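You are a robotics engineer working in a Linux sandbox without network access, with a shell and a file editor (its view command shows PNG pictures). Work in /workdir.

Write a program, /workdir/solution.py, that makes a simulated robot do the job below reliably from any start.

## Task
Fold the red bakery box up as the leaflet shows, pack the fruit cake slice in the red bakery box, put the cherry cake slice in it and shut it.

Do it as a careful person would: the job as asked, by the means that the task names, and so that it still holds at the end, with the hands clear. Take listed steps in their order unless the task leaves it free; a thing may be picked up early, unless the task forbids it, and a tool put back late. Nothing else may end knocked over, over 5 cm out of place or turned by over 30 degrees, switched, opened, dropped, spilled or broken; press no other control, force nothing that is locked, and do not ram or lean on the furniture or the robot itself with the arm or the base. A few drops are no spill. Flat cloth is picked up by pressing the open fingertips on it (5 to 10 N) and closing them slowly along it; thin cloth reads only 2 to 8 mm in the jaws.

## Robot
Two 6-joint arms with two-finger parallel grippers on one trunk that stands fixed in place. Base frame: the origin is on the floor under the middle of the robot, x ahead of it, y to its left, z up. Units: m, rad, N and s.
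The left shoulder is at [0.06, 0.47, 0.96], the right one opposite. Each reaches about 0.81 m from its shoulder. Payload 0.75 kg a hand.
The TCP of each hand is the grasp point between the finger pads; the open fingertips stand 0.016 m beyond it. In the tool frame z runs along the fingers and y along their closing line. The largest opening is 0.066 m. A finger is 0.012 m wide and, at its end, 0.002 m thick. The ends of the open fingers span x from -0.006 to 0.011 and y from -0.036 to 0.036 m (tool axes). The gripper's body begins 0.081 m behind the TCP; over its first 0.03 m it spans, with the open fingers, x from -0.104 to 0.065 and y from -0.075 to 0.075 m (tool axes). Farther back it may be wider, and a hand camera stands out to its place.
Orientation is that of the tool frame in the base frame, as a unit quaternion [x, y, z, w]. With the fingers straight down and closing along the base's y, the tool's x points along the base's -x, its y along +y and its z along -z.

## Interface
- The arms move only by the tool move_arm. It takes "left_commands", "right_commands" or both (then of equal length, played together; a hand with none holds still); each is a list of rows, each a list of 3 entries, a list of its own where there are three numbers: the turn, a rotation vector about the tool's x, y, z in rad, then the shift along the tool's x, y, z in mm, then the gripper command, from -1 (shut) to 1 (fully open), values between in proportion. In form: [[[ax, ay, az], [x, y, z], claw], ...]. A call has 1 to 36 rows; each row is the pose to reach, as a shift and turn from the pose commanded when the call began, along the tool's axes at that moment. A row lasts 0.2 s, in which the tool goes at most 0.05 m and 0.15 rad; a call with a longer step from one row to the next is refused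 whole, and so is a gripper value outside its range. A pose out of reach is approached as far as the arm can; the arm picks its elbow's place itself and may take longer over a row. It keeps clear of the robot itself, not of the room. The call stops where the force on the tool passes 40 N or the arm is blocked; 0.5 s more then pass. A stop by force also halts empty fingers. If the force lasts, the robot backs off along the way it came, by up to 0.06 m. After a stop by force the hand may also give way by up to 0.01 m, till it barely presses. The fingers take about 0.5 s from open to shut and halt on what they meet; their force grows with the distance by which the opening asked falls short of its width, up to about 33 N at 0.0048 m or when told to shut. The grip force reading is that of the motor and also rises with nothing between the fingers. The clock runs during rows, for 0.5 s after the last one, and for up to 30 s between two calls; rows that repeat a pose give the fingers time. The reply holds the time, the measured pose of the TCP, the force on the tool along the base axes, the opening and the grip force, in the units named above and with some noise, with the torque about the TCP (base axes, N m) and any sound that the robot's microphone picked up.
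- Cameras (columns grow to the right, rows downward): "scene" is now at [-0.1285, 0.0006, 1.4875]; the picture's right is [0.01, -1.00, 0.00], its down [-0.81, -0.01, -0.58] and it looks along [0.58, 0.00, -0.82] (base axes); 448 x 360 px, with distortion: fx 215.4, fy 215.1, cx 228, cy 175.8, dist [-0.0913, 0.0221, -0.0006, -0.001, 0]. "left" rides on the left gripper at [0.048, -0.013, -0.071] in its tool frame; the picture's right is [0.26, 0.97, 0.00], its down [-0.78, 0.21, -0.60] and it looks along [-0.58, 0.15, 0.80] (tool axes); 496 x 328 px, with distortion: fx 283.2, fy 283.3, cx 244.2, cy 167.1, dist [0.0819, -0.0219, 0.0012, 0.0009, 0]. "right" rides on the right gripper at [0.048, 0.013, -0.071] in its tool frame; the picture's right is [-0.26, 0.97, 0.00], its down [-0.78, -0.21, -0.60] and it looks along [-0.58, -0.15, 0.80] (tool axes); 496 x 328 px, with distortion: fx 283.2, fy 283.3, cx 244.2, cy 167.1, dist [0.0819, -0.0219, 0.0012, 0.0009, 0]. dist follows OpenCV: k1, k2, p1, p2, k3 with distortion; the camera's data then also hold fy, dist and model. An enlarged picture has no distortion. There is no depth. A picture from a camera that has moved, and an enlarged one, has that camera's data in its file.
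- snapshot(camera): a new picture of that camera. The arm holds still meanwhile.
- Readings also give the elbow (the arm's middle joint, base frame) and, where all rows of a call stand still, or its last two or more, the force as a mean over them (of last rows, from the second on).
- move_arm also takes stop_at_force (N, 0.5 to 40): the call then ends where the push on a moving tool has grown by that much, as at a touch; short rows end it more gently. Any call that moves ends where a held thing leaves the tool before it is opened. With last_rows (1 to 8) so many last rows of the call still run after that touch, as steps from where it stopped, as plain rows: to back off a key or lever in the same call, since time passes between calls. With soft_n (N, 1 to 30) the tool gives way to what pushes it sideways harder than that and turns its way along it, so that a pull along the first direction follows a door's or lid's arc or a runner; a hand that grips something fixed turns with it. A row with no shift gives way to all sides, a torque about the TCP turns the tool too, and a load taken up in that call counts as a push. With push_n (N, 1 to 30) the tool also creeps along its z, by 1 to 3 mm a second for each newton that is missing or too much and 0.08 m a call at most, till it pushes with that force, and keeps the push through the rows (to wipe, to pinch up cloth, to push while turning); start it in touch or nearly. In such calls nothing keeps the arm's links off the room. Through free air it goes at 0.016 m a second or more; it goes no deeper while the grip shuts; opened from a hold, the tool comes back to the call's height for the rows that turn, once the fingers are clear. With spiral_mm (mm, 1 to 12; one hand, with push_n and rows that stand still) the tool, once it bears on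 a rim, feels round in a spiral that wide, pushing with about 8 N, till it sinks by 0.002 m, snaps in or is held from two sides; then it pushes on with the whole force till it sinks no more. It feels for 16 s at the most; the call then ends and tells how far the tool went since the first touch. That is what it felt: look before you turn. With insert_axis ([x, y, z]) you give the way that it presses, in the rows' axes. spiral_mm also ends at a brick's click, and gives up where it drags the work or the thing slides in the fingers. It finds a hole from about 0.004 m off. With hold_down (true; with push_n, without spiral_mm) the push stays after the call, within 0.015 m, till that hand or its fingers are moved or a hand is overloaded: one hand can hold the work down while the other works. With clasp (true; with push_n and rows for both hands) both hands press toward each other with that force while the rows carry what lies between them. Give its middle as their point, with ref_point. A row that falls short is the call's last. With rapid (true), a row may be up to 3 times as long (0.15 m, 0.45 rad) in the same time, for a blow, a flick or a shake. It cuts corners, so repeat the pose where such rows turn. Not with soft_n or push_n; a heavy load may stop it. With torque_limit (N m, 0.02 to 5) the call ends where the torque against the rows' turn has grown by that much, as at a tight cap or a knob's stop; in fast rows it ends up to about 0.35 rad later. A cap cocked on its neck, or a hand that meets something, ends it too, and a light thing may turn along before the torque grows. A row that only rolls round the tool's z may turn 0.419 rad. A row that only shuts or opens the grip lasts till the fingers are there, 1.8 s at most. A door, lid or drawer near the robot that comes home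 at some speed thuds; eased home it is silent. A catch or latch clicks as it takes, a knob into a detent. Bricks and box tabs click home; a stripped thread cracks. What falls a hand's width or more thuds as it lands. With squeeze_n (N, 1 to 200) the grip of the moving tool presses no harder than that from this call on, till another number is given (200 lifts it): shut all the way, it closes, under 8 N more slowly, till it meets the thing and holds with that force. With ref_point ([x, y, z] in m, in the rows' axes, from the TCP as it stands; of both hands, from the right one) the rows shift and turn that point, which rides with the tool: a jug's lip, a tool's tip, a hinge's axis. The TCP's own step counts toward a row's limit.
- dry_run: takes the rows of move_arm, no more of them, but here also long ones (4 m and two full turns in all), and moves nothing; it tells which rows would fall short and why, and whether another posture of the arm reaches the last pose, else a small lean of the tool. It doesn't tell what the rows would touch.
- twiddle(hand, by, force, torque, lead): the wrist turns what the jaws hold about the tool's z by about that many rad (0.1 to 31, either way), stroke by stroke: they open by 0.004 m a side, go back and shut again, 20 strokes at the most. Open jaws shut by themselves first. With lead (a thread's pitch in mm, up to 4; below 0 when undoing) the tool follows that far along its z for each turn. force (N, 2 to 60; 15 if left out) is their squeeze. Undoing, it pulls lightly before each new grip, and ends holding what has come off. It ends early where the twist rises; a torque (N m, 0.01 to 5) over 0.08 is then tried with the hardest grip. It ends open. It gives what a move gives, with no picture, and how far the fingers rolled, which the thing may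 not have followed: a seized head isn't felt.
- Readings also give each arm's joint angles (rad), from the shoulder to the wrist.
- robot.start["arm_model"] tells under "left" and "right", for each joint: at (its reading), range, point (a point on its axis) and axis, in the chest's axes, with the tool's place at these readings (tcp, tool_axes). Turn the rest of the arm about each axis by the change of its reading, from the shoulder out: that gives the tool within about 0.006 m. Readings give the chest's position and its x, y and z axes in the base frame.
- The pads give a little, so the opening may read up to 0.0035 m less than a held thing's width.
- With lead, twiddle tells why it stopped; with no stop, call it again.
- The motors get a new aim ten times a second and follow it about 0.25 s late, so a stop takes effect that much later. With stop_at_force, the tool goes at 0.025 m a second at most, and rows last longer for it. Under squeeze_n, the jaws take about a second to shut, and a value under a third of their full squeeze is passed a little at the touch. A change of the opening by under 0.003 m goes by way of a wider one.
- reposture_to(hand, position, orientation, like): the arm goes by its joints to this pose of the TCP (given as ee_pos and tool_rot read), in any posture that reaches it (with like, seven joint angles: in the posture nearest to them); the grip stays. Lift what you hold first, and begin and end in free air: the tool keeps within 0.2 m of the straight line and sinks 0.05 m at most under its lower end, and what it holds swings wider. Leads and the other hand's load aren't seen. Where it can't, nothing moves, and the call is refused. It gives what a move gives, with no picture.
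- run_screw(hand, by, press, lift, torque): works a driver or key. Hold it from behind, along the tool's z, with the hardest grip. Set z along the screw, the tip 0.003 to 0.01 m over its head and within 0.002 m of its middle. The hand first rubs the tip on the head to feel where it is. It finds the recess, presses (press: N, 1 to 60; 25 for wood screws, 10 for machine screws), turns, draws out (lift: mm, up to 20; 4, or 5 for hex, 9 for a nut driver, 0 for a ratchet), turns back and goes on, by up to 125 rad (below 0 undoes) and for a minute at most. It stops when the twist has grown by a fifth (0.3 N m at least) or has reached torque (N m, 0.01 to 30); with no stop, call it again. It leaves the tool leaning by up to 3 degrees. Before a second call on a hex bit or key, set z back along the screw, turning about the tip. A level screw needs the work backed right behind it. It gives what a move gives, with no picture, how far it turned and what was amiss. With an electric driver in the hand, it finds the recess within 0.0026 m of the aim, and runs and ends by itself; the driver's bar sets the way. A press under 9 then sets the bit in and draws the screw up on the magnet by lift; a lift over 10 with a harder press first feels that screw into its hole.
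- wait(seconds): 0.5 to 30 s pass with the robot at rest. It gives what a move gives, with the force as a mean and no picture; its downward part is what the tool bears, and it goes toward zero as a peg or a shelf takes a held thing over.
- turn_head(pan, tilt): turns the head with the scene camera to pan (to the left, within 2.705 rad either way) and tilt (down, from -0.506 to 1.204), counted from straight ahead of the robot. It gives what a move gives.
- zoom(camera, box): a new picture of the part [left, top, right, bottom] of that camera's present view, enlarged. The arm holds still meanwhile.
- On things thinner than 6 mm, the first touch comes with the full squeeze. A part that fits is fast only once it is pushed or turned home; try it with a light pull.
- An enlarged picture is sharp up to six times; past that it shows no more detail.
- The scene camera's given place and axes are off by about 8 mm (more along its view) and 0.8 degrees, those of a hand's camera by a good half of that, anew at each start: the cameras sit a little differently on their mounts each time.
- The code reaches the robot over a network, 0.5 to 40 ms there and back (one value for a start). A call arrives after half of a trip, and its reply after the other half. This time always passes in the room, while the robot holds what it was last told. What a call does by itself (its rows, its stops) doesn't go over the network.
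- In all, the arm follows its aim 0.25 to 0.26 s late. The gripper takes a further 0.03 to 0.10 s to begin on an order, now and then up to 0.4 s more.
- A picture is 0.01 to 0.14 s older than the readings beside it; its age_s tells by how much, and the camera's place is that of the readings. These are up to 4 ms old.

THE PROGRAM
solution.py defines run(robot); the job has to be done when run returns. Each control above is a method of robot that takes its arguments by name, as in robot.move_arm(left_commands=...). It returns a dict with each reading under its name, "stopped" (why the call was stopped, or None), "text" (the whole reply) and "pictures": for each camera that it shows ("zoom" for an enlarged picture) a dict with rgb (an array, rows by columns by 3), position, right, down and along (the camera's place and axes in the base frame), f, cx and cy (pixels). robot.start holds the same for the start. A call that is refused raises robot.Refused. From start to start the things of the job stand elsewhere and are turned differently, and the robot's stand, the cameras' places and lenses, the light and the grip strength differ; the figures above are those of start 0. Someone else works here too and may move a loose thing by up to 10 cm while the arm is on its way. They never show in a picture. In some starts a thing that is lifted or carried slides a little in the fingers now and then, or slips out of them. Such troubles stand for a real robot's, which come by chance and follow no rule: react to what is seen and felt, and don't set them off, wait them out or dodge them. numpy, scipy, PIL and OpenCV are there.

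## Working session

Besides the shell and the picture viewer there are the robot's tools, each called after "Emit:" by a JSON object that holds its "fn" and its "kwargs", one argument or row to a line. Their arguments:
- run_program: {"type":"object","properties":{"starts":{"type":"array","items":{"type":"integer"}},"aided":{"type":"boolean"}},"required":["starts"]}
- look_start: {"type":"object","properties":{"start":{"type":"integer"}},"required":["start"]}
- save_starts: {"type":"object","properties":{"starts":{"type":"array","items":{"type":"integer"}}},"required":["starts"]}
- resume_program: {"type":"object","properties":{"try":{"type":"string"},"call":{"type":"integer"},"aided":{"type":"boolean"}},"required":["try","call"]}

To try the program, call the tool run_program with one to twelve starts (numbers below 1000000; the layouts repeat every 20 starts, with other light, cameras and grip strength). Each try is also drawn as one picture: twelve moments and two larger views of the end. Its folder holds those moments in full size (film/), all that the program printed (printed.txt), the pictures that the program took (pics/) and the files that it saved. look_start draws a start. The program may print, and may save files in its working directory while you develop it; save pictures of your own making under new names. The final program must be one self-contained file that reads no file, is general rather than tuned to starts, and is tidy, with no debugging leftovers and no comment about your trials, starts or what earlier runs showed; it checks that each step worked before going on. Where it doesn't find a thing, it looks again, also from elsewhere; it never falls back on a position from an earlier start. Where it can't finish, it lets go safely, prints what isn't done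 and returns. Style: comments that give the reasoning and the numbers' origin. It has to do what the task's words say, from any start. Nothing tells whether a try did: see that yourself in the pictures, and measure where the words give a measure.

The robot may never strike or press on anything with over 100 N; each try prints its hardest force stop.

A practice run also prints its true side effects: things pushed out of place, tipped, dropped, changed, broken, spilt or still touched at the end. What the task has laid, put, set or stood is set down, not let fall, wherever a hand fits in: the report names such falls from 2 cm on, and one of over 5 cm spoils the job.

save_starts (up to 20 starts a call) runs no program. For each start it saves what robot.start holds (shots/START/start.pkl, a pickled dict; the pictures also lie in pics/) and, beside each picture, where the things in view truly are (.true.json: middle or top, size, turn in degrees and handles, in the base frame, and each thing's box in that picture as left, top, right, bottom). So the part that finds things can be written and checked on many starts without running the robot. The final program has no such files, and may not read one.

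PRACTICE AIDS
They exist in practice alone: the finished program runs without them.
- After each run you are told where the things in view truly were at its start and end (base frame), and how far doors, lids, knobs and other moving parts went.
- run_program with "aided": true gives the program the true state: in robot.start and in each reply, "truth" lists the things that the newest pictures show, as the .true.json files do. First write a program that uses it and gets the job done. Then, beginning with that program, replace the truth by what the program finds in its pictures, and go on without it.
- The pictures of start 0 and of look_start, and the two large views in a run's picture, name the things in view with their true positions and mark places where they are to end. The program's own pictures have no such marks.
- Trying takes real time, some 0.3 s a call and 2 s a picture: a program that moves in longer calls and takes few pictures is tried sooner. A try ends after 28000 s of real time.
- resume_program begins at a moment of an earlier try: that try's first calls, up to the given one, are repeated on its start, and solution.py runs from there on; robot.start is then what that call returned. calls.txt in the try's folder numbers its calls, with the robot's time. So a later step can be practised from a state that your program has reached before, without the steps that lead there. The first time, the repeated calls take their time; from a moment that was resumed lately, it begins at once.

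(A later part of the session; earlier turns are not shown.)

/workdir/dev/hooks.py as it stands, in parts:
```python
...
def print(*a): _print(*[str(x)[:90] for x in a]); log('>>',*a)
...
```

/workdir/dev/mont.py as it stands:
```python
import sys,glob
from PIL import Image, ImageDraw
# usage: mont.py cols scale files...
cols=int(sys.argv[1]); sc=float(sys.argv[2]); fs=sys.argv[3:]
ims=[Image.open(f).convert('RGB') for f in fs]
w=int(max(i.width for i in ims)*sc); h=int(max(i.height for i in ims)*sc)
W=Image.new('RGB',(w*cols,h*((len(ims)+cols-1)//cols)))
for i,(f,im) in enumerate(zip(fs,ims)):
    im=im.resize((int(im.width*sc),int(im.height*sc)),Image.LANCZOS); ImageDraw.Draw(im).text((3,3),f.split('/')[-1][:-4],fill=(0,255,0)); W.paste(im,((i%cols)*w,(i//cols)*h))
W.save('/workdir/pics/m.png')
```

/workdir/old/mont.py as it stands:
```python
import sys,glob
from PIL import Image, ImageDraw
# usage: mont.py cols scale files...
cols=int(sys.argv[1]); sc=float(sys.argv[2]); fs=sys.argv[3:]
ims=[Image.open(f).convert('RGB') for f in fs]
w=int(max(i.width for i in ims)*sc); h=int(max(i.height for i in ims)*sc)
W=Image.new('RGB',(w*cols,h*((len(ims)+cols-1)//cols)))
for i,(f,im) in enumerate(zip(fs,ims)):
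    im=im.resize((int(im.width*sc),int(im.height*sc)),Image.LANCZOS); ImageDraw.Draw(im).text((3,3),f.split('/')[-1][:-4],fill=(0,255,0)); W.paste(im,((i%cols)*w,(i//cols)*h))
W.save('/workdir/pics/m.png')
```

View /workdir/pics/m.png

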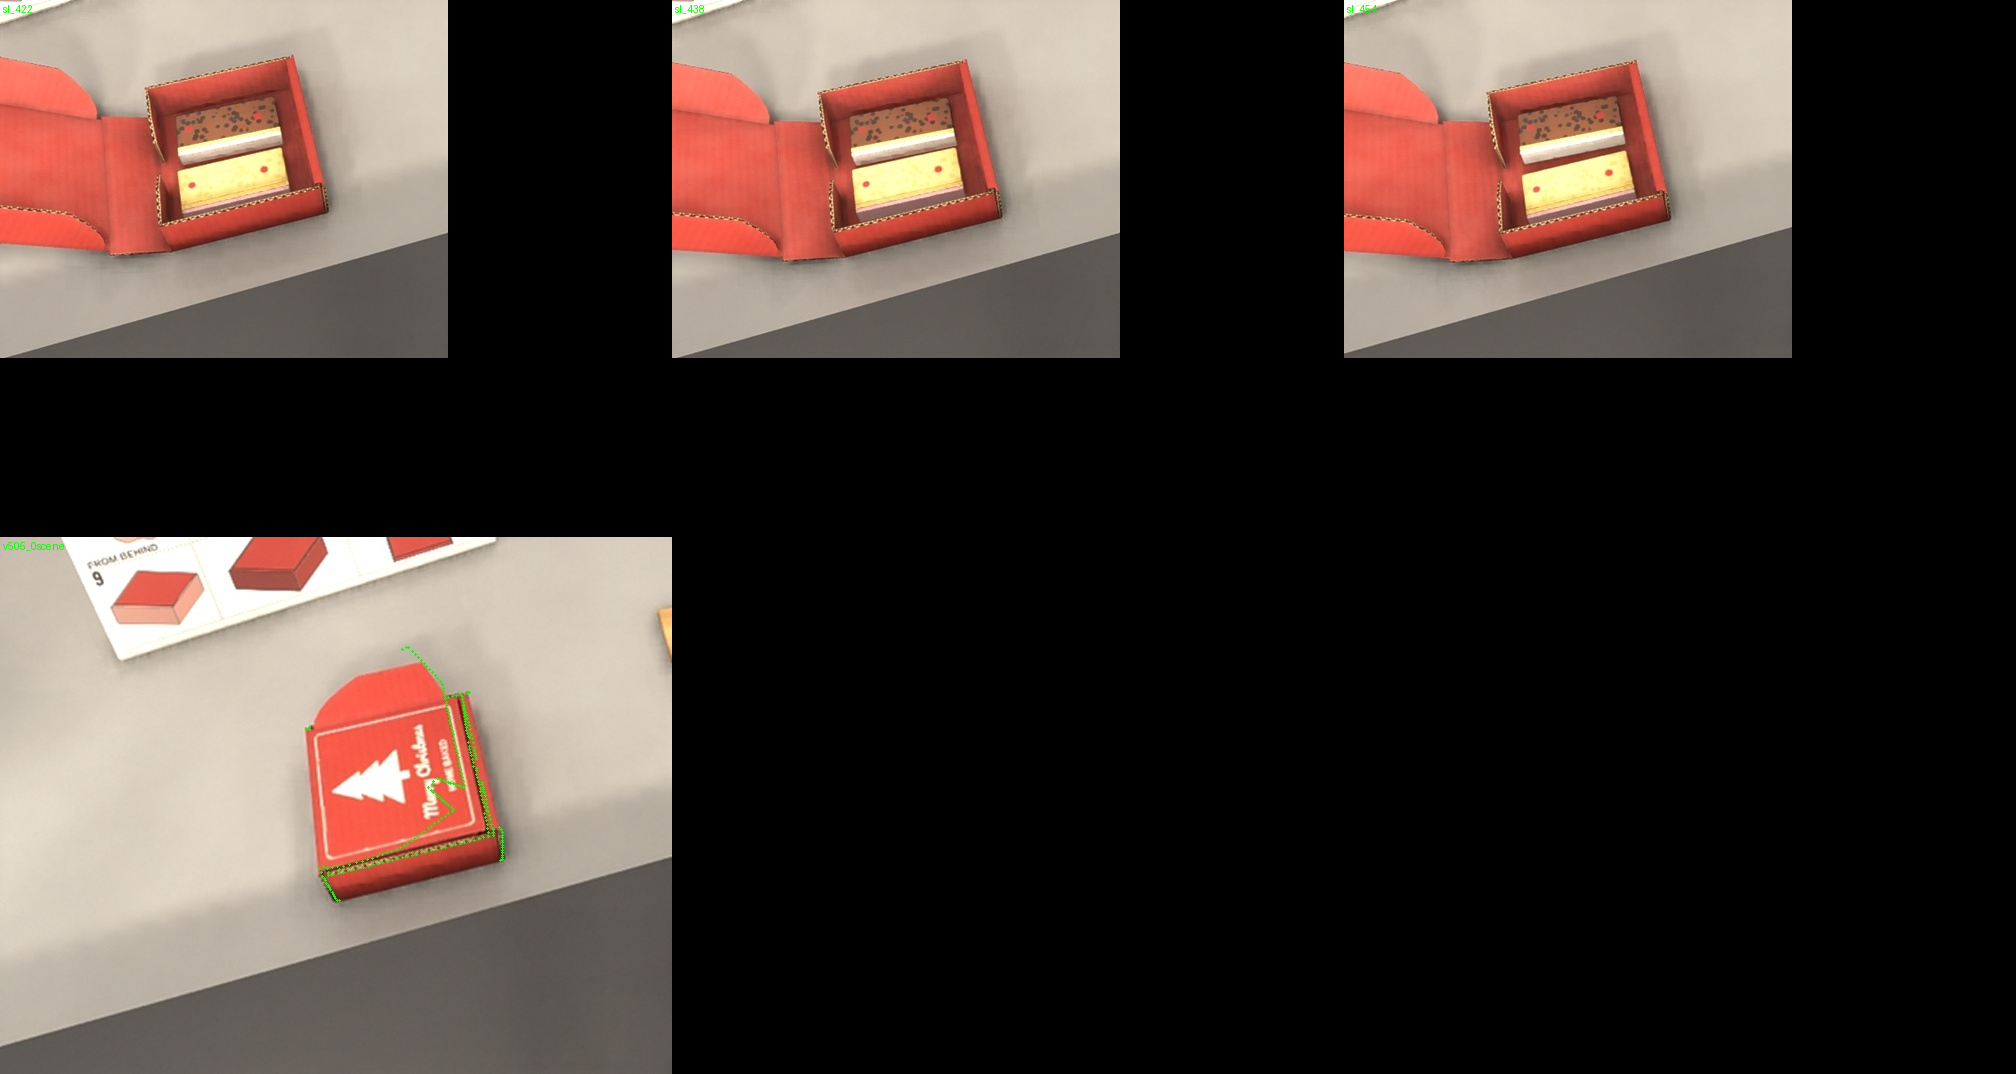

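```bash
cd /workdir; cat src/c_vision.py
```

```text
# ---------------------------------------------------------------------------------------------------- pictures

# A camera is the robot's own record of a picture, with its place and axes in whatever frame is in use.
AXES = ('right', 'down', 'along')


def axes_of(camera):
    return np.column_stack([camera[k] for k in AXES])


def carried(camera, R, position):
    return {**camera, 'position': position, **dict(zip(AXES, (R @ axes_of(camera)).T))}


def nudged(camera, shift, turn):
    return carried(camera, rotation(turn), camera['position'] + shift)


def seen_from(camera, R, origin):
    """A camera given in the base frame (m), in the frame with these axes and origin (mm)."""
    return carried(camera, R.T, R.T @ (camera['position'] - origin) * 1000)


def project(camera, points):
    x, y, z = np.moveaxis((np.asarray(points, float) - camera['position']) @ axes_of(camera), -1, 0)
    x, y = x / z, y / z
    if 'dist' in camera:
        k1, k2, p1, p2, _ = camera['dist']
        r = np.minimum(x * x + y * y, 2.5)
        k = 1 + k1 * r + k2 * r * r
        x, y = x * k + 2 * p1 * x * y + p2 * (r + 2 * x * x), y * k + p1 * (r + 2 * y * y) + 2 * p2 * x * y
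    return np.stack([camera['cx'] + camera['f'] * x, camera['cy'] + camera.get('fy', camera['f']) * y], -1)


def edge_normals(camera, points, tangents, outward):
    """Where points of edges show, and the outward direction across each edge there."""
    at = project(camera, points)
    t = project(camera, points + tangents * .4) - at
    n = t[..., ::-1] * [1, -1] / (norm(t, axis=-1, keepdims=True) + 1e-9)
    return at, n * np.sign((n * (project(camera, points + outward * .4) - at)).sum(-1, keepdims=True))


def sample(image, at, border=None):
    at = at.astype(np.float32)
    mode = {'borderMode': cv2.BORDER_REPLICATE} if border is None else {'borderValue': border}
    return cv2.remap(image, at[..., 0], at[..., 1], cv2.INTER_LINEAR, **mode)


def smooth(rgb, sigma):
    return cv2.GaussianBlur(rgb.astype(np.float32), (0, 0), sigma)


def robot_mask(rgb):
    """The robot is dark grey: under half as bright as the table or the card, and not red like card in shadow."""
    f = smooth(rgb, 1)
    dark = (f.max(2) < .5 * np.percentile(f.max(2), 85)) & (f[..., 0] < 1.5 * f[..., 1] + 8)
    solid = cv2.morphologyEx(dark.astype(np.uint8), cv2.MORPH_OPEN, np.ones((7, 7), np.uint8))
    return cv2.dilate(solid, np.ones((9, 9), np.uint8)).astype(np.float32)


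def steepest(gradient, peaks, offsets):
    """The middle of each gradient peak, to a fraction of a pixel."""
    weights = np.maximum(gradient, 0) ** 2 * (np.abs(np.arange(len(offsets)) - peaks[:, None]) <= 4)
    return (weights * offsets).sum(1) / (weights.sum(1) + 1e-9)


def robust_step(J, residuals, state, scales, trust):
    """A least-squares step that lets go of outliers. `state` is in units of its own standard deviations."""
    step = np.zeros(len(state))
    for scale in scales:
        weights = trust / (1 + ((residuals + J @ step) / scale) ** 2) ** 2 / scale ** 2
        information = J.T @ (J * weights[:, None]) + np.eye(len(state))
        step = -np.linalg.solve(information, J.T @ (weights * residuals) + state)
    return step, information


def find_card_edges(camera, angles, redness, robot, reach, without):
    """Looks across each visible edge of the model for the place where the red falls off."""
    eye = camera['position']
    points, outward, normals, facing = edge_points(angles, eye)
    at, across = edge_normals(camera, points, np.cross(normals, outward), outward)
    inside = ((at > 2) & (at < np.array(redness.shape[::-1]) - 3)).all(1) & ((points - eye) @ camera['along'] > 25)
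    i = np.flatnonzero(inside & (np.abs(facing) > .15) & ~hidden(angles, eye, points) & ~edges_of(without))
    if not len(i):
        return i, at[i], across[i], facing[i]
    offsets = np.arange(-reach - 2, reach + 2.01, .5)
    lines = at[i, None] + across[i, None] * offsets[:, None]
    profile, covered, offsets = sample(redness, lines), sample(robot, lines, 1), offsets[3:-3]
    level, inner = np.percentile(profile.max(1), 70), profile[:, :-6]
    drop = (inner - profile[:, 6:]) / (np.abs(inner + .25 * level) + 1e-6)
    drop *= (covered[:, :-6] + covered[:, 6:] < .5) & (inner > .3 * level)
    peaks = np.argmax(np.minimum(drop, .6) * (1 - .4 * np.abs(offsets) / reach), 1)
    found = at[i] + across[i] * steepest(profile[:, 2:-4] - profile[:, 4:-2], peaks, offsets)[:, None]
    good = drop[np.arange(len(i)), peaks] > .25
    return i[good], found[good], across[i][good], np.sign(facing[i][good])


def fit_mount(camera, width):
    """Corrects a hand camera's place in the tool frame by the edges of the fingers, which it always sees."""
    rows = []
    for side in (1, -1):
        y = width / 2 - .1
        for u in np.linspace(2, 30, 12):
            rows.append([(8.25 + .2 * u, side * (y + 1.9 + .42 * u), 15.9 - u), (.2, side * .42, -1), (1, 0, .3)])
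            rows.append([(-1.65 - .35 * u, side * (y + .1 * u), 15.9 - u), (-.35, side * .1, -1), (0, -side, 0)])
        rows += [[(x, side * y, 15.9), (1, 0, 0), (0, -side, 0)] for x in np.linspace(.3, 6.3, 6)]
    points, tangents, outward = np.array(rows).transpose(1, 0, 2)
    light = np.log(smooth(camera['rgb'].max(2), .7) + 15)

    def corrected(x):  # the mounts are off by some 4 mm and 0.3 degrees
        return nudged(camera, x[:3] * 4, x[3:] * .005)

    x = np.zeros(6)
    for reach in (40, 25, 15, 8, 4, 3, 3):
        at, across = edge_normals(corrected(x), points, tangents, outward)
        offsets = np.arange(-reach, reach + .01, .5)
        profile = sample(light, at[:, None] + across[:, None] * offsets[:, None])
        rise = profile[:, 2:] - profile[:, :-2]
        residuals = -steepest(np.exp(profile[:, 2:]) - np.exp(profile[:, :-2]), rise.argmax(1), offsets[1:-1])
        usable = (rise.max(1) > .1) & (at[:, 0] > 5) & (at < np.array(light.shape[::-1]) - 6).all(1)
        J = np.column_stack([((project(corrected(x + e * .02), points) - at) * across).sum(1) / .02 for e in np.eye(6)])
        x = x + robust_step(J, residuals, x, np.maximum(.6, reach / 2 * .75 ** np.arange(8)), usable)[0]
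    return {k: corrected(x)[k] for k in ('position',) + AXES}


class Silhouette:
    """Rates crease angles by how well the card's outline covers the red in a picture. Where red stands before red,
    the pale cut edges tell instead. Unlike the fit of edges this needs no good first guess."""

    def __init__(self, camera, angles, creases):
        rgb, self.camera, self.eye, self.axes = camera['rgb'], camera, camera['position'], axes_of(camera)
        self.f, self.centre = camera['f'] / 2, np.array([camera['cx'], camera['cy']]) / 2
        self.moving = moved_by(creases)
        mm = camera['f'] / norm(np.vstack(card_polygons(angles, self.moving)).mean(0) - self.eye)
        r, g, b = smooth(rgb, .8).transpose(2, 0, 1)
        red, free = (r > 1.4 * g) & (g - b < .2 * (r - b)), 1 - robot_mask(rgb)  # wood and cake are yellower
        grid = np.stack(np.meshgrid(np.arange(rgb.shape[1] // 2), np.arange(rgb.shape[0] // 2)), -1)
        rays = np.dstack([(grid - self.centre) / self.f, np.ones(grid.shape[:2])])
        self.areas = sample((2 * np.float32(red) - 1) * free, project(camera, self.eye + rays @ self.axes.T), 0)
        self.areas *= (2 / mm) ** 2 * ~self.cover(angles, [n for n in NAMES if n not in self.moving])

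        pale = cv2.morphologyEx(np.minimum((g + 4) / (r + 4), .8), cv2.MORPH_TOPHAT, disc(5 * mm))
        lines = smooth(cv2.dilate(np.clip(pale * 10 - .4, 0, 1) * free, disc(1.5 * mm)), 1.5 * mm)
        self.lines = lines - .3 * free * cv2.erode(np.float32(red), disc(3 * mm))
        own = edges_of(self.moving)
        self.rows = EDGES[own]
        for at in self.cut_edges(angles, EDGES[~own])[0]:  # lines that the other panels account for
            cv2.circle(self.lines, np.int32(at).tolist(), round(4 * mm), 0, -1)

    def cut_edges(self, angles, rows):
        """Where the edges that are in sight show, and how squarely their cut faces are turned to the eye."""
        points, outward = edge_points(angles, self.eye, rows, np.zeros(len(rows)))[:2]
        rays = points - self.eye
        seen = (rays @ self.axes[:, 2] > 20) & ~hidden(angles, self.eye, points, rows)
        return project(self.camera, points[seen]), -((outward * rays).sum(1) / norm(rays, axis=1))[seen]

    def cover(self, angles, names):
        mask = np.zeros(self.areas.shape, np.uint8)
        for polygon in card_polygons(angles, names):
            p = (polygon - self.eye) @ self.axes
            ahead = p[:, 2] > 20
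            if not ahead.all():  # only the part in front of the camera is drawn
                cut = ahead != np.roll(ahead, -1)
                a, b = p[cut], np.roll(p, -1, 0)[cut]
                p = np.vstack([p[ahead], a + (b - a) * (20 - a[:, 2:]) / (b - a)[:, 2:]])
            if len(p):
                fill_hull(mask, p[:, :2] / p[:, 2:] * self.f + self.centre)
        return mask > 0

    def score(self, angles):
        """The red less the other colours under the moving panels, in square mm; a line counts as 12 mm wide."""
        at, squareness = self.cut_edges(angles, self.rows)
        lines = sample(self.lines, at[None], 0)[0] @ np.clip(2.5 * squareness, 0, 1) if len(at) else 0
        return float(self.areas[self.cover(angles, self.moving)].sum() + 4 * 12 * lines)


def disc(radius):
    return cv2.getStructuringElement(cv2.MORPH_ELLIPSE, (2 * round(radius) + 1,) * 2)


def fill_hull(mask, pixels):
    cv2.fillConvexPoly(mask, cv2.convexHull(np.round(pixels * 16).astype(np.int32)), 1, shift=4)


# How far each crease can stand open or overbent when it is left alone.
ANGLE_RANGE = {'back': 88, 'roll': 184, 'flap': 120, 'wingR': 120, 'wingL': 120}


def best_angles(cameras, before, expected, creases):
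    """The angles of these creases that fit the pictures best."""
    silhouettes = [Silhouette(camera, expected, creases) for camera in cameras]
    # Where the pictures don't tell, a bias keeps an angle at what was expected; a stronger one if it was left alone.
    bias = {c: 3 if abs(angle_of(before, c) - angle_of(expected, c)) > 3 else 15 for c in creases}

    def merit(angles):
        return (sum(silhouette.score(angles) for silhouette in silhouettes)
                - sum(bias[c] * abs(angle_of(angles, c) - angle_of(expected, c)) for c in creases))

    best = expected
    # Creases in a row can make up for each other, so neighbours are searched together: widely, then finely.
    groups = list(zip(creases, creases[1:])) or [creases]
    for wide, group in product((True, False), groups):
        ticks = [np.arange(0, ANGLE_RANGE.get(c, 96) + 1, 8) if wide else angle_of(best, c) + np.arange(-6, 7, 2)
                 for c in group]
        best = max([best] + [bent(best, **dict(zip(group, values))) for values in product(*ticks)], key=merit)
    return best


class TopView:
    """A picture redrawn as seen from above, true to scale at one height, with its colours sorted.

    Columns run along the base's x and rows along its y. Colours are taken relative to the grey table, which
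    removes exposure and colour cast. `hue` is about 0.06 on the card, 0.33 on the fruit cake, 0.54 on the board
    and 0.8 on the cherry cake."""

    def __init__(self, camera, low, high, scale, z=0.):
        self.low, self.scale, self.z = np.array(low, float), scale, z
        self.eye = (camera['position'] - UP * TABLE) * 1000
        self.xy = np.stack(np.meshgrid(*[np.arange(a, b, scale) for a, b in zip(low, high)]), -1)
        points = np.dstack([self.xy / 1000, np.full(self.xy.shape[:2], TABLE + z / 1000)])
        rgb = sample(smooth(camera['rgb'], .6), project(camera, points), 0) + 1
        x_at_trunk = self.eye[0] + (self.xy[..., 0] - self.eye[0]) * (self.eye[2] - TRUNK_Z) / (self.eye[2] - z)
        rgb[(x_at_trunk < TRUNK_X + 6) | ((points - camera['position']) @ camera['along'] < .02)] = 1
        top = rgb.max(2)
        grey = (top < 1.35 * rgb.min(2)) & (top > 15)
        if not grey.any():
            raise Stuck('the table is not in view')
        self.rgb = rgb / np.median(rgb[grey & (top > .7 * np.percentile(top[grey], 75))], 0)
        r, g, b = self.rgb.transpose(2, 0, 1)
        self.level = self.rgb.max(2)
        self.tint = 1 - self.rgb.min(2) / self.level
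        self.hue = (g - b) / np.maximum(r - b, .02)
        self.red = (self.tint > .33) & (self.hue < .24) & (r > g) & (self.level > .25)
        self.dark = (self.level < .62) & (self.tint < .25)
        self.warm = (self.tint > .25) & (self.hue > .24)
        self.card = self.red * 1. - ~(self.red | self.dark | self.warm)  # robot and cake may hide card

    def pixels(self, points):
        spread = (self.eye[2] - self.z) / (self.eye[2] - points[:, 2:])
        return (self.eye[:2] + (points[:, :2] - self.eye[:2]) * spread - self.low) / self.scale

    def cover(self, shapes, pose):
        mask = np.zeros(self.red.shape, np.uint8)
        for points in shapes:
            fill_hull(mask, self.pixels(placed(points, pose)))
        return mask > 0

    def grown(self, mask, *steps):
        """A mask grown (or, below 0, shrunk) by these distances in turn."""
        for mm in steps:
            mask = (cv2.dilate if mm > 0 else cv2.erode)(mask.astype(np.uint8), disc(abs(mm) / self.scale)) > 0
        return mask

    def match(self, evidence, shapes, near):
        """The place where convex shapes, turned as in `near`, cover most evidence and have least around them."""
        corners = [self.pixels(placed(points, near)) for points in shapes]
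        margin = 12 / self.scale + 2
        low = np.floor(np.vstack(corners).min(0) - margin)
        w, h = (np.vstack(corners).max(0) - low + margin + 1).astype(int)
        template = np.zeros((h, w), np.uint8)
        for pixels in corners:
            fill_hull(template, pixels - low)
        ring = self.grown(template, 12) & (template == 0)
        weights = (template - ring * min(1.5, template.sum() / ring.sum())).astype(np.float32)
        padded = np.pad(evidence.astype(np.float32), [(h // 2,) * 2, (w // 2,) * 2])
        _, score, _, (i, j) = cv2.minMaxLoc(cv2.matchTemplate(padded, weights, cv2.TM_CCORR))
        shrink = (self.eye[2] - np.vstack(shapes)[:, 2].mean()) / (self.eye[2] - self.z)
        pose = np.r_[near[:2] + ([i - w // 2, j - h // 2] - low) * self.scale * shrink, near[2]]
        under = padded[j:j + h, i:i + w][template > 0]
        return score, pose, (under > 0).mean(), (under < 0).mean()

    def search(self, evidence, shapes, near, span, step):
        """The best pose within `span` degrees of `near`, and the shares of it that are borne out and belied."""
        for turns in (np.arange(-span, span + 1, step), np.linspace(-.7, .7, 7) * step):
            _, near, seen, belied = max((self.match(evidence, shapes, near + UP * turn) for turn in rad(turns)),
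                                        key=lambda found: found[0])
        return near, seen, belied

    def find_box(self, angles, near, span):
        return self.search(self.card, card_polygons(angles), near, span, 6)

    def find_board(self):
        grey = (self.tint < .15) & ~self.dark
        return self.search(self.warm * 1. - grey, [cuboid(BOARD)], np.r_[self.xy.mean((0, 1)), 0], 90, 10)

    def cake(self, kind):
        """Above 0 where the colour is that of this slice, -1 where it is not, 0 on raisins, icing and the robot."""
        _, g, b = self.rgb.transpose(2, 0, 1)
        if kind == 'fruit':
            own = 1. * ((self.tint > .3) & (self.hue > .18) & (self.hue < .44) & (self.level < 1))
        else:  # in a bright picture the board's light grain turns as yellow as the cake, but stays darker
            own = ((g - b > .15) & (self.hue > .64) & (self.level > .85)) * np.where(g > 1.12, 1, .3)
        return own - ((own == 0) & ~self.dark & (self.level > .5) & ((self.tint > .15) | (self.level < 1.1)))

    def hull(self, mask):
        return half_planes(cv2.approxPolyDP(cv2.convexHull(self.xy[mask].astype(np.float32)), 3, True)[:, 0])

    def find_table(self, known):
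        """The table's outline: the grey patch that the known things lie on, without its narrow outgrowths."""
        grey = (self.tint < .15) & (self.level > .72) | self.grown(known, 8) & ~self.dark
        return self.hull(part_with(self.grown(grey, -32, 32), known))

    def find_leaflet(self, known):
        """The ground that the leaflet hides, found by the red pictures on it; None if it is not in view."""
        printed = self.grown(self.red & ~self.grown(known, 14), -4, 4)
        if printed.sum() * self.scale ** 2 < 800:
            return None
        white = (self.level > 1.22) & (self.tint < .3) | (self.rgb[..., 2] > 1.08 * self.rgb[..., 0]) & (self.level > 1)
        paper = self.grown(white, -4, 4) & ~self.grown(known, 8)
        return self.hull(part_with(self.grown(printed, 70), printed) & (paper | self.grown(printed, 25)))


def part_with(mask, seed):
    """The connected part of a mask that holds most of the seed."""
    if not (seed & mask).any():
        raise Stuck('the table is not in view')
    labels = cv2.connectedComponents(mask.astype(np.uint8))[1]
    return labels == np.bincount(labels[seed & mask]).argmax()


def fit_slice(camera, pose, z):
    """Sharpens the pose of a slice that lies at height z by the change of colour across its edges.

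    The camera is in the base frame (m). Gives the pose and the mean contrast along the two long top edges."""
    camera = seen_from(camera, rz(pose[2]), np.r_[pose[:2] / 1000, TABLE + z / 1000])
    colour, robot, half = np.log(smooth(camera['rgb'], .8) + 25), robot_mask(camera['rgb']), np.array(SLICE) / 2
    rows = []
    for axis, side in product((1, 0), (1, -1)):
        out, along = np.eye(3)[axis] * side, np.eye(3)[1 - axis]
        ticks = np.linspace(-.9, .9, 16 if axis else 8) * half[1 - axis]
        for height in [SLICE[2]] + [0] * int(camera['position'] @ out > half[axis] + 25):
            rows += [(out * half[axis] + along * t + UP * height, along, out) for t in ticks]
    points, tangents, outward = np.array(rows).transpose(1, 0, 2)
    across = edge_normals(camera, points, tangents, outward)[1] * 1.5
    shifts = np.array(list(product(range(-14, 15, 2), range(-14, 15), rad(np.arange(-7.5, 8, 1.5)))))
    at = project(camera, np.array([placed(points, shift) for shift in shifts]))
    change = (sample(colour, at + across) - sample(colour, at - across)) * (sample(robot, at, 1) < .5)[..., None]
    # Averaging along stretches of four points cancels raisins and grain; the cap keeps one edge from ruling.
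    contrast = np.minimum(norm(change.reshape(len(shifts), -1, 4, 3).mean(2), axis=2), .35)
    best = np.argmax(contrast.sum(1) - .002 * (shifts[:, :2] ** 2).sum(1))
    long_top = ((points[:, 2] > 0) & (outward[:, 1] != 0))[::4]
    return np.r_[placed(shifts[best], pose)[:2], pose[2] + shifts[best, 2]], contrast[best, long_top].mean()
```

```bash
cd /workdir; for d in runs/108_start*; do echo "== $d"; sed -n '/== creasing the lid/,/== folding wingL/p' $d/log.txt | grep -E 'wait|measured' | sed -e 's/ \[[^]]*\] / /' -e 's/#[0-9]* //' | cut -c1-110 | grep -B1 -A1 -E 'w0\.|w1\.' ; done; grep -h "wait.*wing" runs/108_start*/log.txt | grep -o ' w[0-9.]*$' | sort | uniq -c | tr '\n' ' '; ls runs/108_start77/v33[0-3]*; python dev/mont.py 3 1.0 runs/108_start77/v324* runs/108_start77/v326* runs/108_start77/v332*
```

```text
== runs/108_start60
== runs/108_start61
== runs/108_start63
== runs/108_start64
t506 measured back 45(43) lid 13(16) wingL 54(52) wingL=52
wait back=42 lid=24 wingL=76 <r 380 95 z1 -4 t0> l[-52 148 139] F[-1  1  6] w0.0
t523 measured back 48(45) lid 12(16) wingL 51(52) back=45 lid=16 wingL=52 <r 374 100 z1 2 t0>
== runs/108_start65
t635 measured back 43(42) lid 15(17) wingL 54(52) back=42 wingL=52
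wait lid=26 wingL=70 <r 368 95 z1 -2 t0> l[-52 150 137] F[-4  3  6] w0.0
t652 measured back 44(45) lid 18(17) wingL 57(52) back=45 lid=17 wingL=52 <r 364 98 z1 2 t0>
== runs/108_start66
== runs/108_start69
t482 measured back 39(42) lid 19(16) wingL 56(52) back=42 wingL=52 <r 351 99 z2 4 t0>
wait lid=24 wingL=71 <r 364 90 z1 -4 t0> l[-54 154 134] F[-3  0  5] w0.0
t498 measured back 43(45) lid 18(17) wingL 57(52) back=45 lid=17 wingL=52 <r 358 95 z2 1 t0>
== runs/108_start71
== runs/108_start74
== runs/108_start77
t470 measured back 45(45) lid 13(14) wingR 54(53) wingR=53
wait lid=30 wingR=79 <r 354 105 z2 11 t1> l[ 53 149 144] F[13 -2  2] w0.0
t488 measured back 43(45) lid 18(16) wingR 90(53) lid=16 wingR=53 <r 361 101 z1 5 t0>
t507 measured back 39(40) lid 16(16) wingR 90(53) wingL 56(52) back=40 wingL=52
wait lid=26 wingL=72 <r 375 92 z1 -3 t0> l[-52 158 133] F[-4  2  7] w0.0
t524 measured back 44(45) lid 18(17) wingR 87(53) wingL 53(52) back=45 lid=17 wingL=52 <r 371 96 z1 0 t0>
== runs/108_start78
== runs/108_start79
      5  w0.0       1  w2.4       2  w2.7       1  w2.9       1  w3.0       1  w3.3       3  w3.4       2  w3.5       1  w3.8       2  w4.2       1  w4.4       1  w4.8       1  w5.0       1  w5.3       1  w5.4       1  w7.1       1  w7.5       1  w8.2 runs/108_start77/v332_7scene.jpg
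runs/108_start77/v332_8scene.jpg
runs/108_start77/v332_9left.jpgTraceback (most recent call last):
  File "/workdir/dev/mont.py", line 5, in <module>
    ims=[Image.open(f).convert('RGB') for f in fs]
         ~~~~~~~~~~^^^
    fp = builtins.open(filename, "rb")
FileNotFoundError: [Errno 2] No such file or directory: 'runs/108_start77/v324*'
```

View /workdir/pics/m.png

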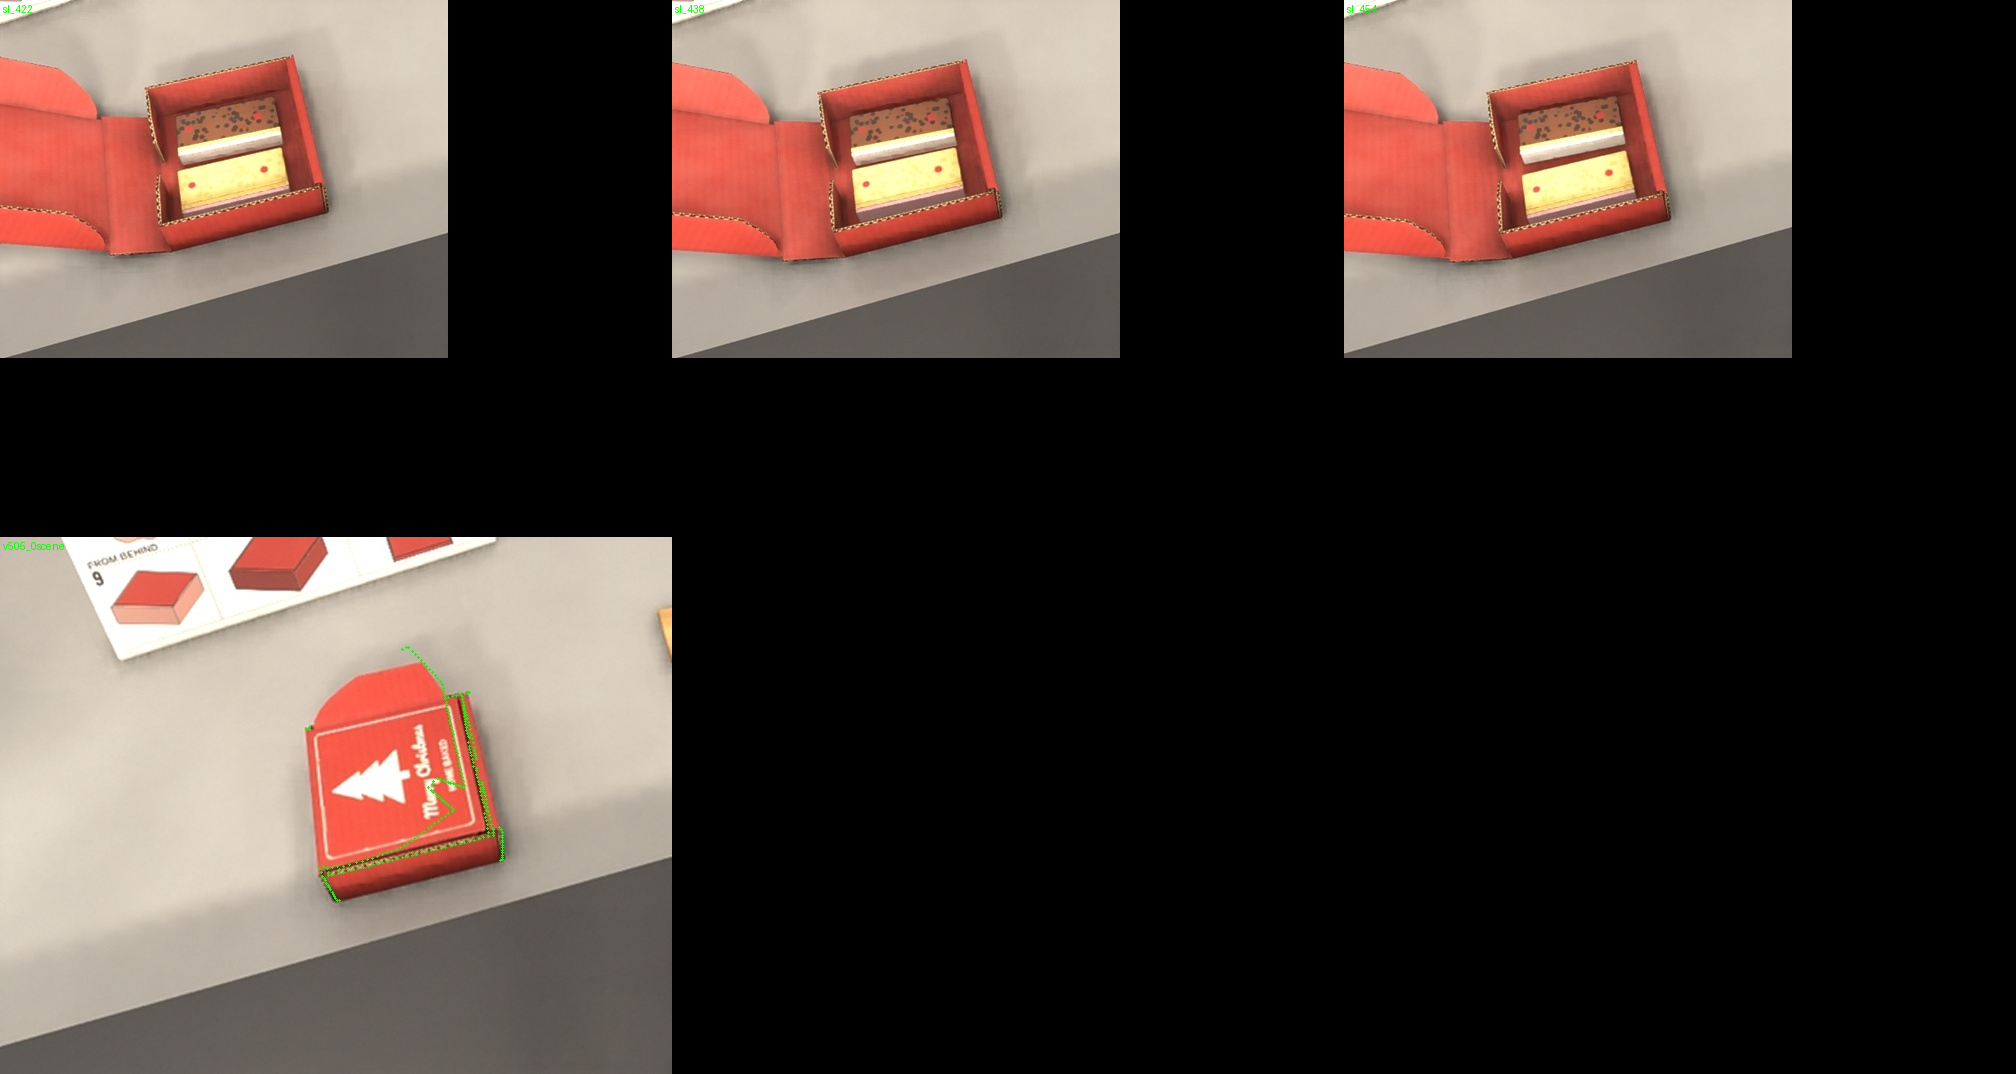

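```bash
cd /workdir; for d in runs/108_start*; do echo "== ${d:9}"; sed -n '/== raising the back/,/== folding wingL/p' $d/log.txt | grep -E 'wait.*wing|measured.*wing|plan' | sed -e 's/#[0-9]* //' -e 's/measured//' -e 's/ F\[[^]]*\]//' -e 's/ t0>/>/' | python -c "
import sys,re
L=[l.strip() for l in sys.stdin]
for i,l in enumerate(L):
    if l.startswith('wait'): print('  ',re.findall(r'back.*?wing. [0-9]+\(\d+\)',L[i-2])[0][:50] if 'wing' in L[i-2] else '', '|',re.sub(r'/g\d+','',L[i-1])[5:60].split(' ')[0],re.findall(r'\[-?\d+,-71',L[i-1]),'|',l[5:])
"; done; python dev/mont.py 3 0.9 runs/108_start77/v332*
```

```text
== start60
   back 45(45) lid 14(15) wingR 53(53) | l1.6/az-90t41[69,160,133] ['[-50,-71'] | lid=26 wingR=172 <r 359 105 z1 8> l[ 55 150 147] w3.4
   back 44(43) lid 15(16) wingL 52(52) | l1.6/az-90t42[-69,163,131] ['[-50,-71'] | back=49 wingL=162 <r 371 98 z1 1> l[-52 149 140] w2.4
== start61
   back 44(44) lid 12(12) wingR 53(53) | l2.4/az-90t44[69,165,130] ['[-50,-71'] | back=77 lid=17 wingR=172 <r 363 94 z3 2 t1> l[ 55  86 163] w2.9
   back 39(41) lid 18(16) wingL 56(52) | l1.6/az-90t43[-69,168,127] ['[-50,-71'] | lid=28 wingL=172 <r 370 87 z1 -4> l[-52 155 136] w4.2
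== start63
   back 45(43) lid 13(16) wingR 54(53) | l2.3/az-90t42[69,162,133] ['[-50,-71'] | back=77 wingR=172 <r 361 86 z4 2 t2> l[ 54  81 160] w3.3
   back 46(43) lid 12(16) wingL 50(52) | l1.4/az-90t41[-70,161,133] ['[-50,-71'] | back=48 lid=19 wingL=166 <r 373 77 z1 -5> l[-52 148 139] w2.7
== start64
   back 46(45) lid 12(14) wingR 55(53) | l2.5/az-90t42[69,162,132] ['[-50,-71'] | back=76 lid=20 wingR=172 <r 364 106 z3 7 t1> l[ 54  81 161] w3.5
   back 45(43) lid 13(16) wingL 54(52) | l1.6/az-90t42[-69,162,133] ['[-50,-71'] | back=42 lid=24 wingL=76 <r 380 95 z1 -4> l[-52 148 139] w0.0
   back 48(45) lid 12(16) wingL 51(52) | l1.8/az-90t40[-70,157,136] ['[-50,-71'] | back=50 wingL=147 <r 381 95 z1 -4> l[-51 144 142] w7.1
   back 48(46) lid 13(17) wingL 84(84) | l1.4/az-90t39[-64,152,138] ['[-50,-71'] | back=49 lid=22 wingL=172 l[-52 141 143] w5.3
== start65
   back 43(44) lid 17(17) wingR 53(53) | l1.6/az-90t40[69,160,133] ['[-50,-71'] | back=60 lid=9 wingR=163 <r 350 105 z1 10> l[ 54 148 145] w3.0
   back 43(42) lid 15(17) wingL 54(52) | l1.6/az-90t42[-69,164,131] ['[-50,-71'] | lid=26 wingL=70 <r 368 95 z1 -2> l[-52 150 137] w0.0
   back 44(45) lid 18(17) wingL 57(52) | l1.8/az-90t38[-69,156,135] ['[-50,-71'] | lid=24 wingL=148 <r 370 94 z1 -3> l[-53 143 140] w8.2
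   back 43(46) lid 20(17) wingL 85(86) | l1.4/az-90t37[-63,152,137] ['[-50,-71'] | back=50 lid=21 wingL=172 l[-53 140 140] w5.4
== start66
   back 45(45) lid 14(15) wingR 53(52) | l2.4/az-90t41[69,160,133] ['[-50,-71'] | back=75 lid=23 wingR=168 <r 352 95 z4 1 t2> l[ 54  79 162] w4.4
   back 44(42) lid 14(17) wingL 58(53) | l1.5/az-90t42[-68,162,132] ['[-50,-71'] | lid=26 wingL=172 flap=1 <r 359 90 z1 -4> l[-50 149 141] w4.8
== start69
   back 41(41) lid 15(16) wingR 52(53) | l2.4/az-90t44[69,168,128] ['[-50,-71'] | back=74 lid=20 wingR=172 <r 348 101 z3 7 t1> l[ 51  86 159] w3.5
   back 39(42) lid 19(16) wingL 56(52) | l1.6/az-90t42[-69,165,129] ['[-50,-71'] | lid=24 wingL=71 <r 364 90 z1 -4> l[-54 154 134] w0.0
   back 43(45) lid 18(17) wingL 57(52) | l1.9/az-90t38[-69,157,134] ['[-50,-71'] | lid=22 wingL=148 <r 365 90 z1 -3> l[-54 145 139] w7.5
   back 42(46) lid 21(17) wingL 86(86) | l1.5/az-90t37[-63,153,136] ['[-50,-71'] | back=50 lid=20 wingL=172 l[-53 142 138] w5.0
== start71
   back 43(44) lid 17(16) wingR 54(53) | l1.6/az-90t39[69,159,133] ['[0,-71'] | back=52 wingR=172 <r 317 94 z1 2> l[ 54 147 144] w2.7
   back 44(44) lid 16(16) wingL 54(52) | l1.6/az-90t40[-69,160,133] ['[0,-71'] | lid=24 wingL=172 <r 326 94 z1 -4> l[-49 146 141] w3.4
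== start74
== start77
   back 45(45) lid 13(14) wingR 54(53) | l1.6/az-90t41[69,161,133] ['[-50,-71'] | lid=30 wingR=79 <r 354 105 z2 11 t1> l[ 53 149 144] w0.0
   back 39(40) lid 16(16) wingR 90(53) | l1.6/az-90t45[-69,171,125] ['[-50,-71'] | lid=26 wingL=72 <r 375 92 z1 -3> l[-52 158 133] w0.0
   back 44(45) lid 18(17) wingR 87(53) | l1.5/az-90t38[-69,158,134] ['[-50,-71'] | back=48 lid=22 wingL=170 <r 377 92 z1 -4> l[-53 144 140] w3.8
== start78
   back 43(42) lid 14(16) wingR 52(53) | l2.4/az-90t42[69,164,131] ['[-50,-71'] | back=76 lid=20 wingR=172 <r 361 88 z3 2 t1> l[ 54  83 162] w3.4
   back 44(43) lid 15(16) wingL 52(52) | l1.5/az-90t42[-69,163,131] ['[-50,-71'] | back=47 lid=21 wingL=167 <r 372 80 z1 -6> l[-52 149 140] w4.2
== start79
```

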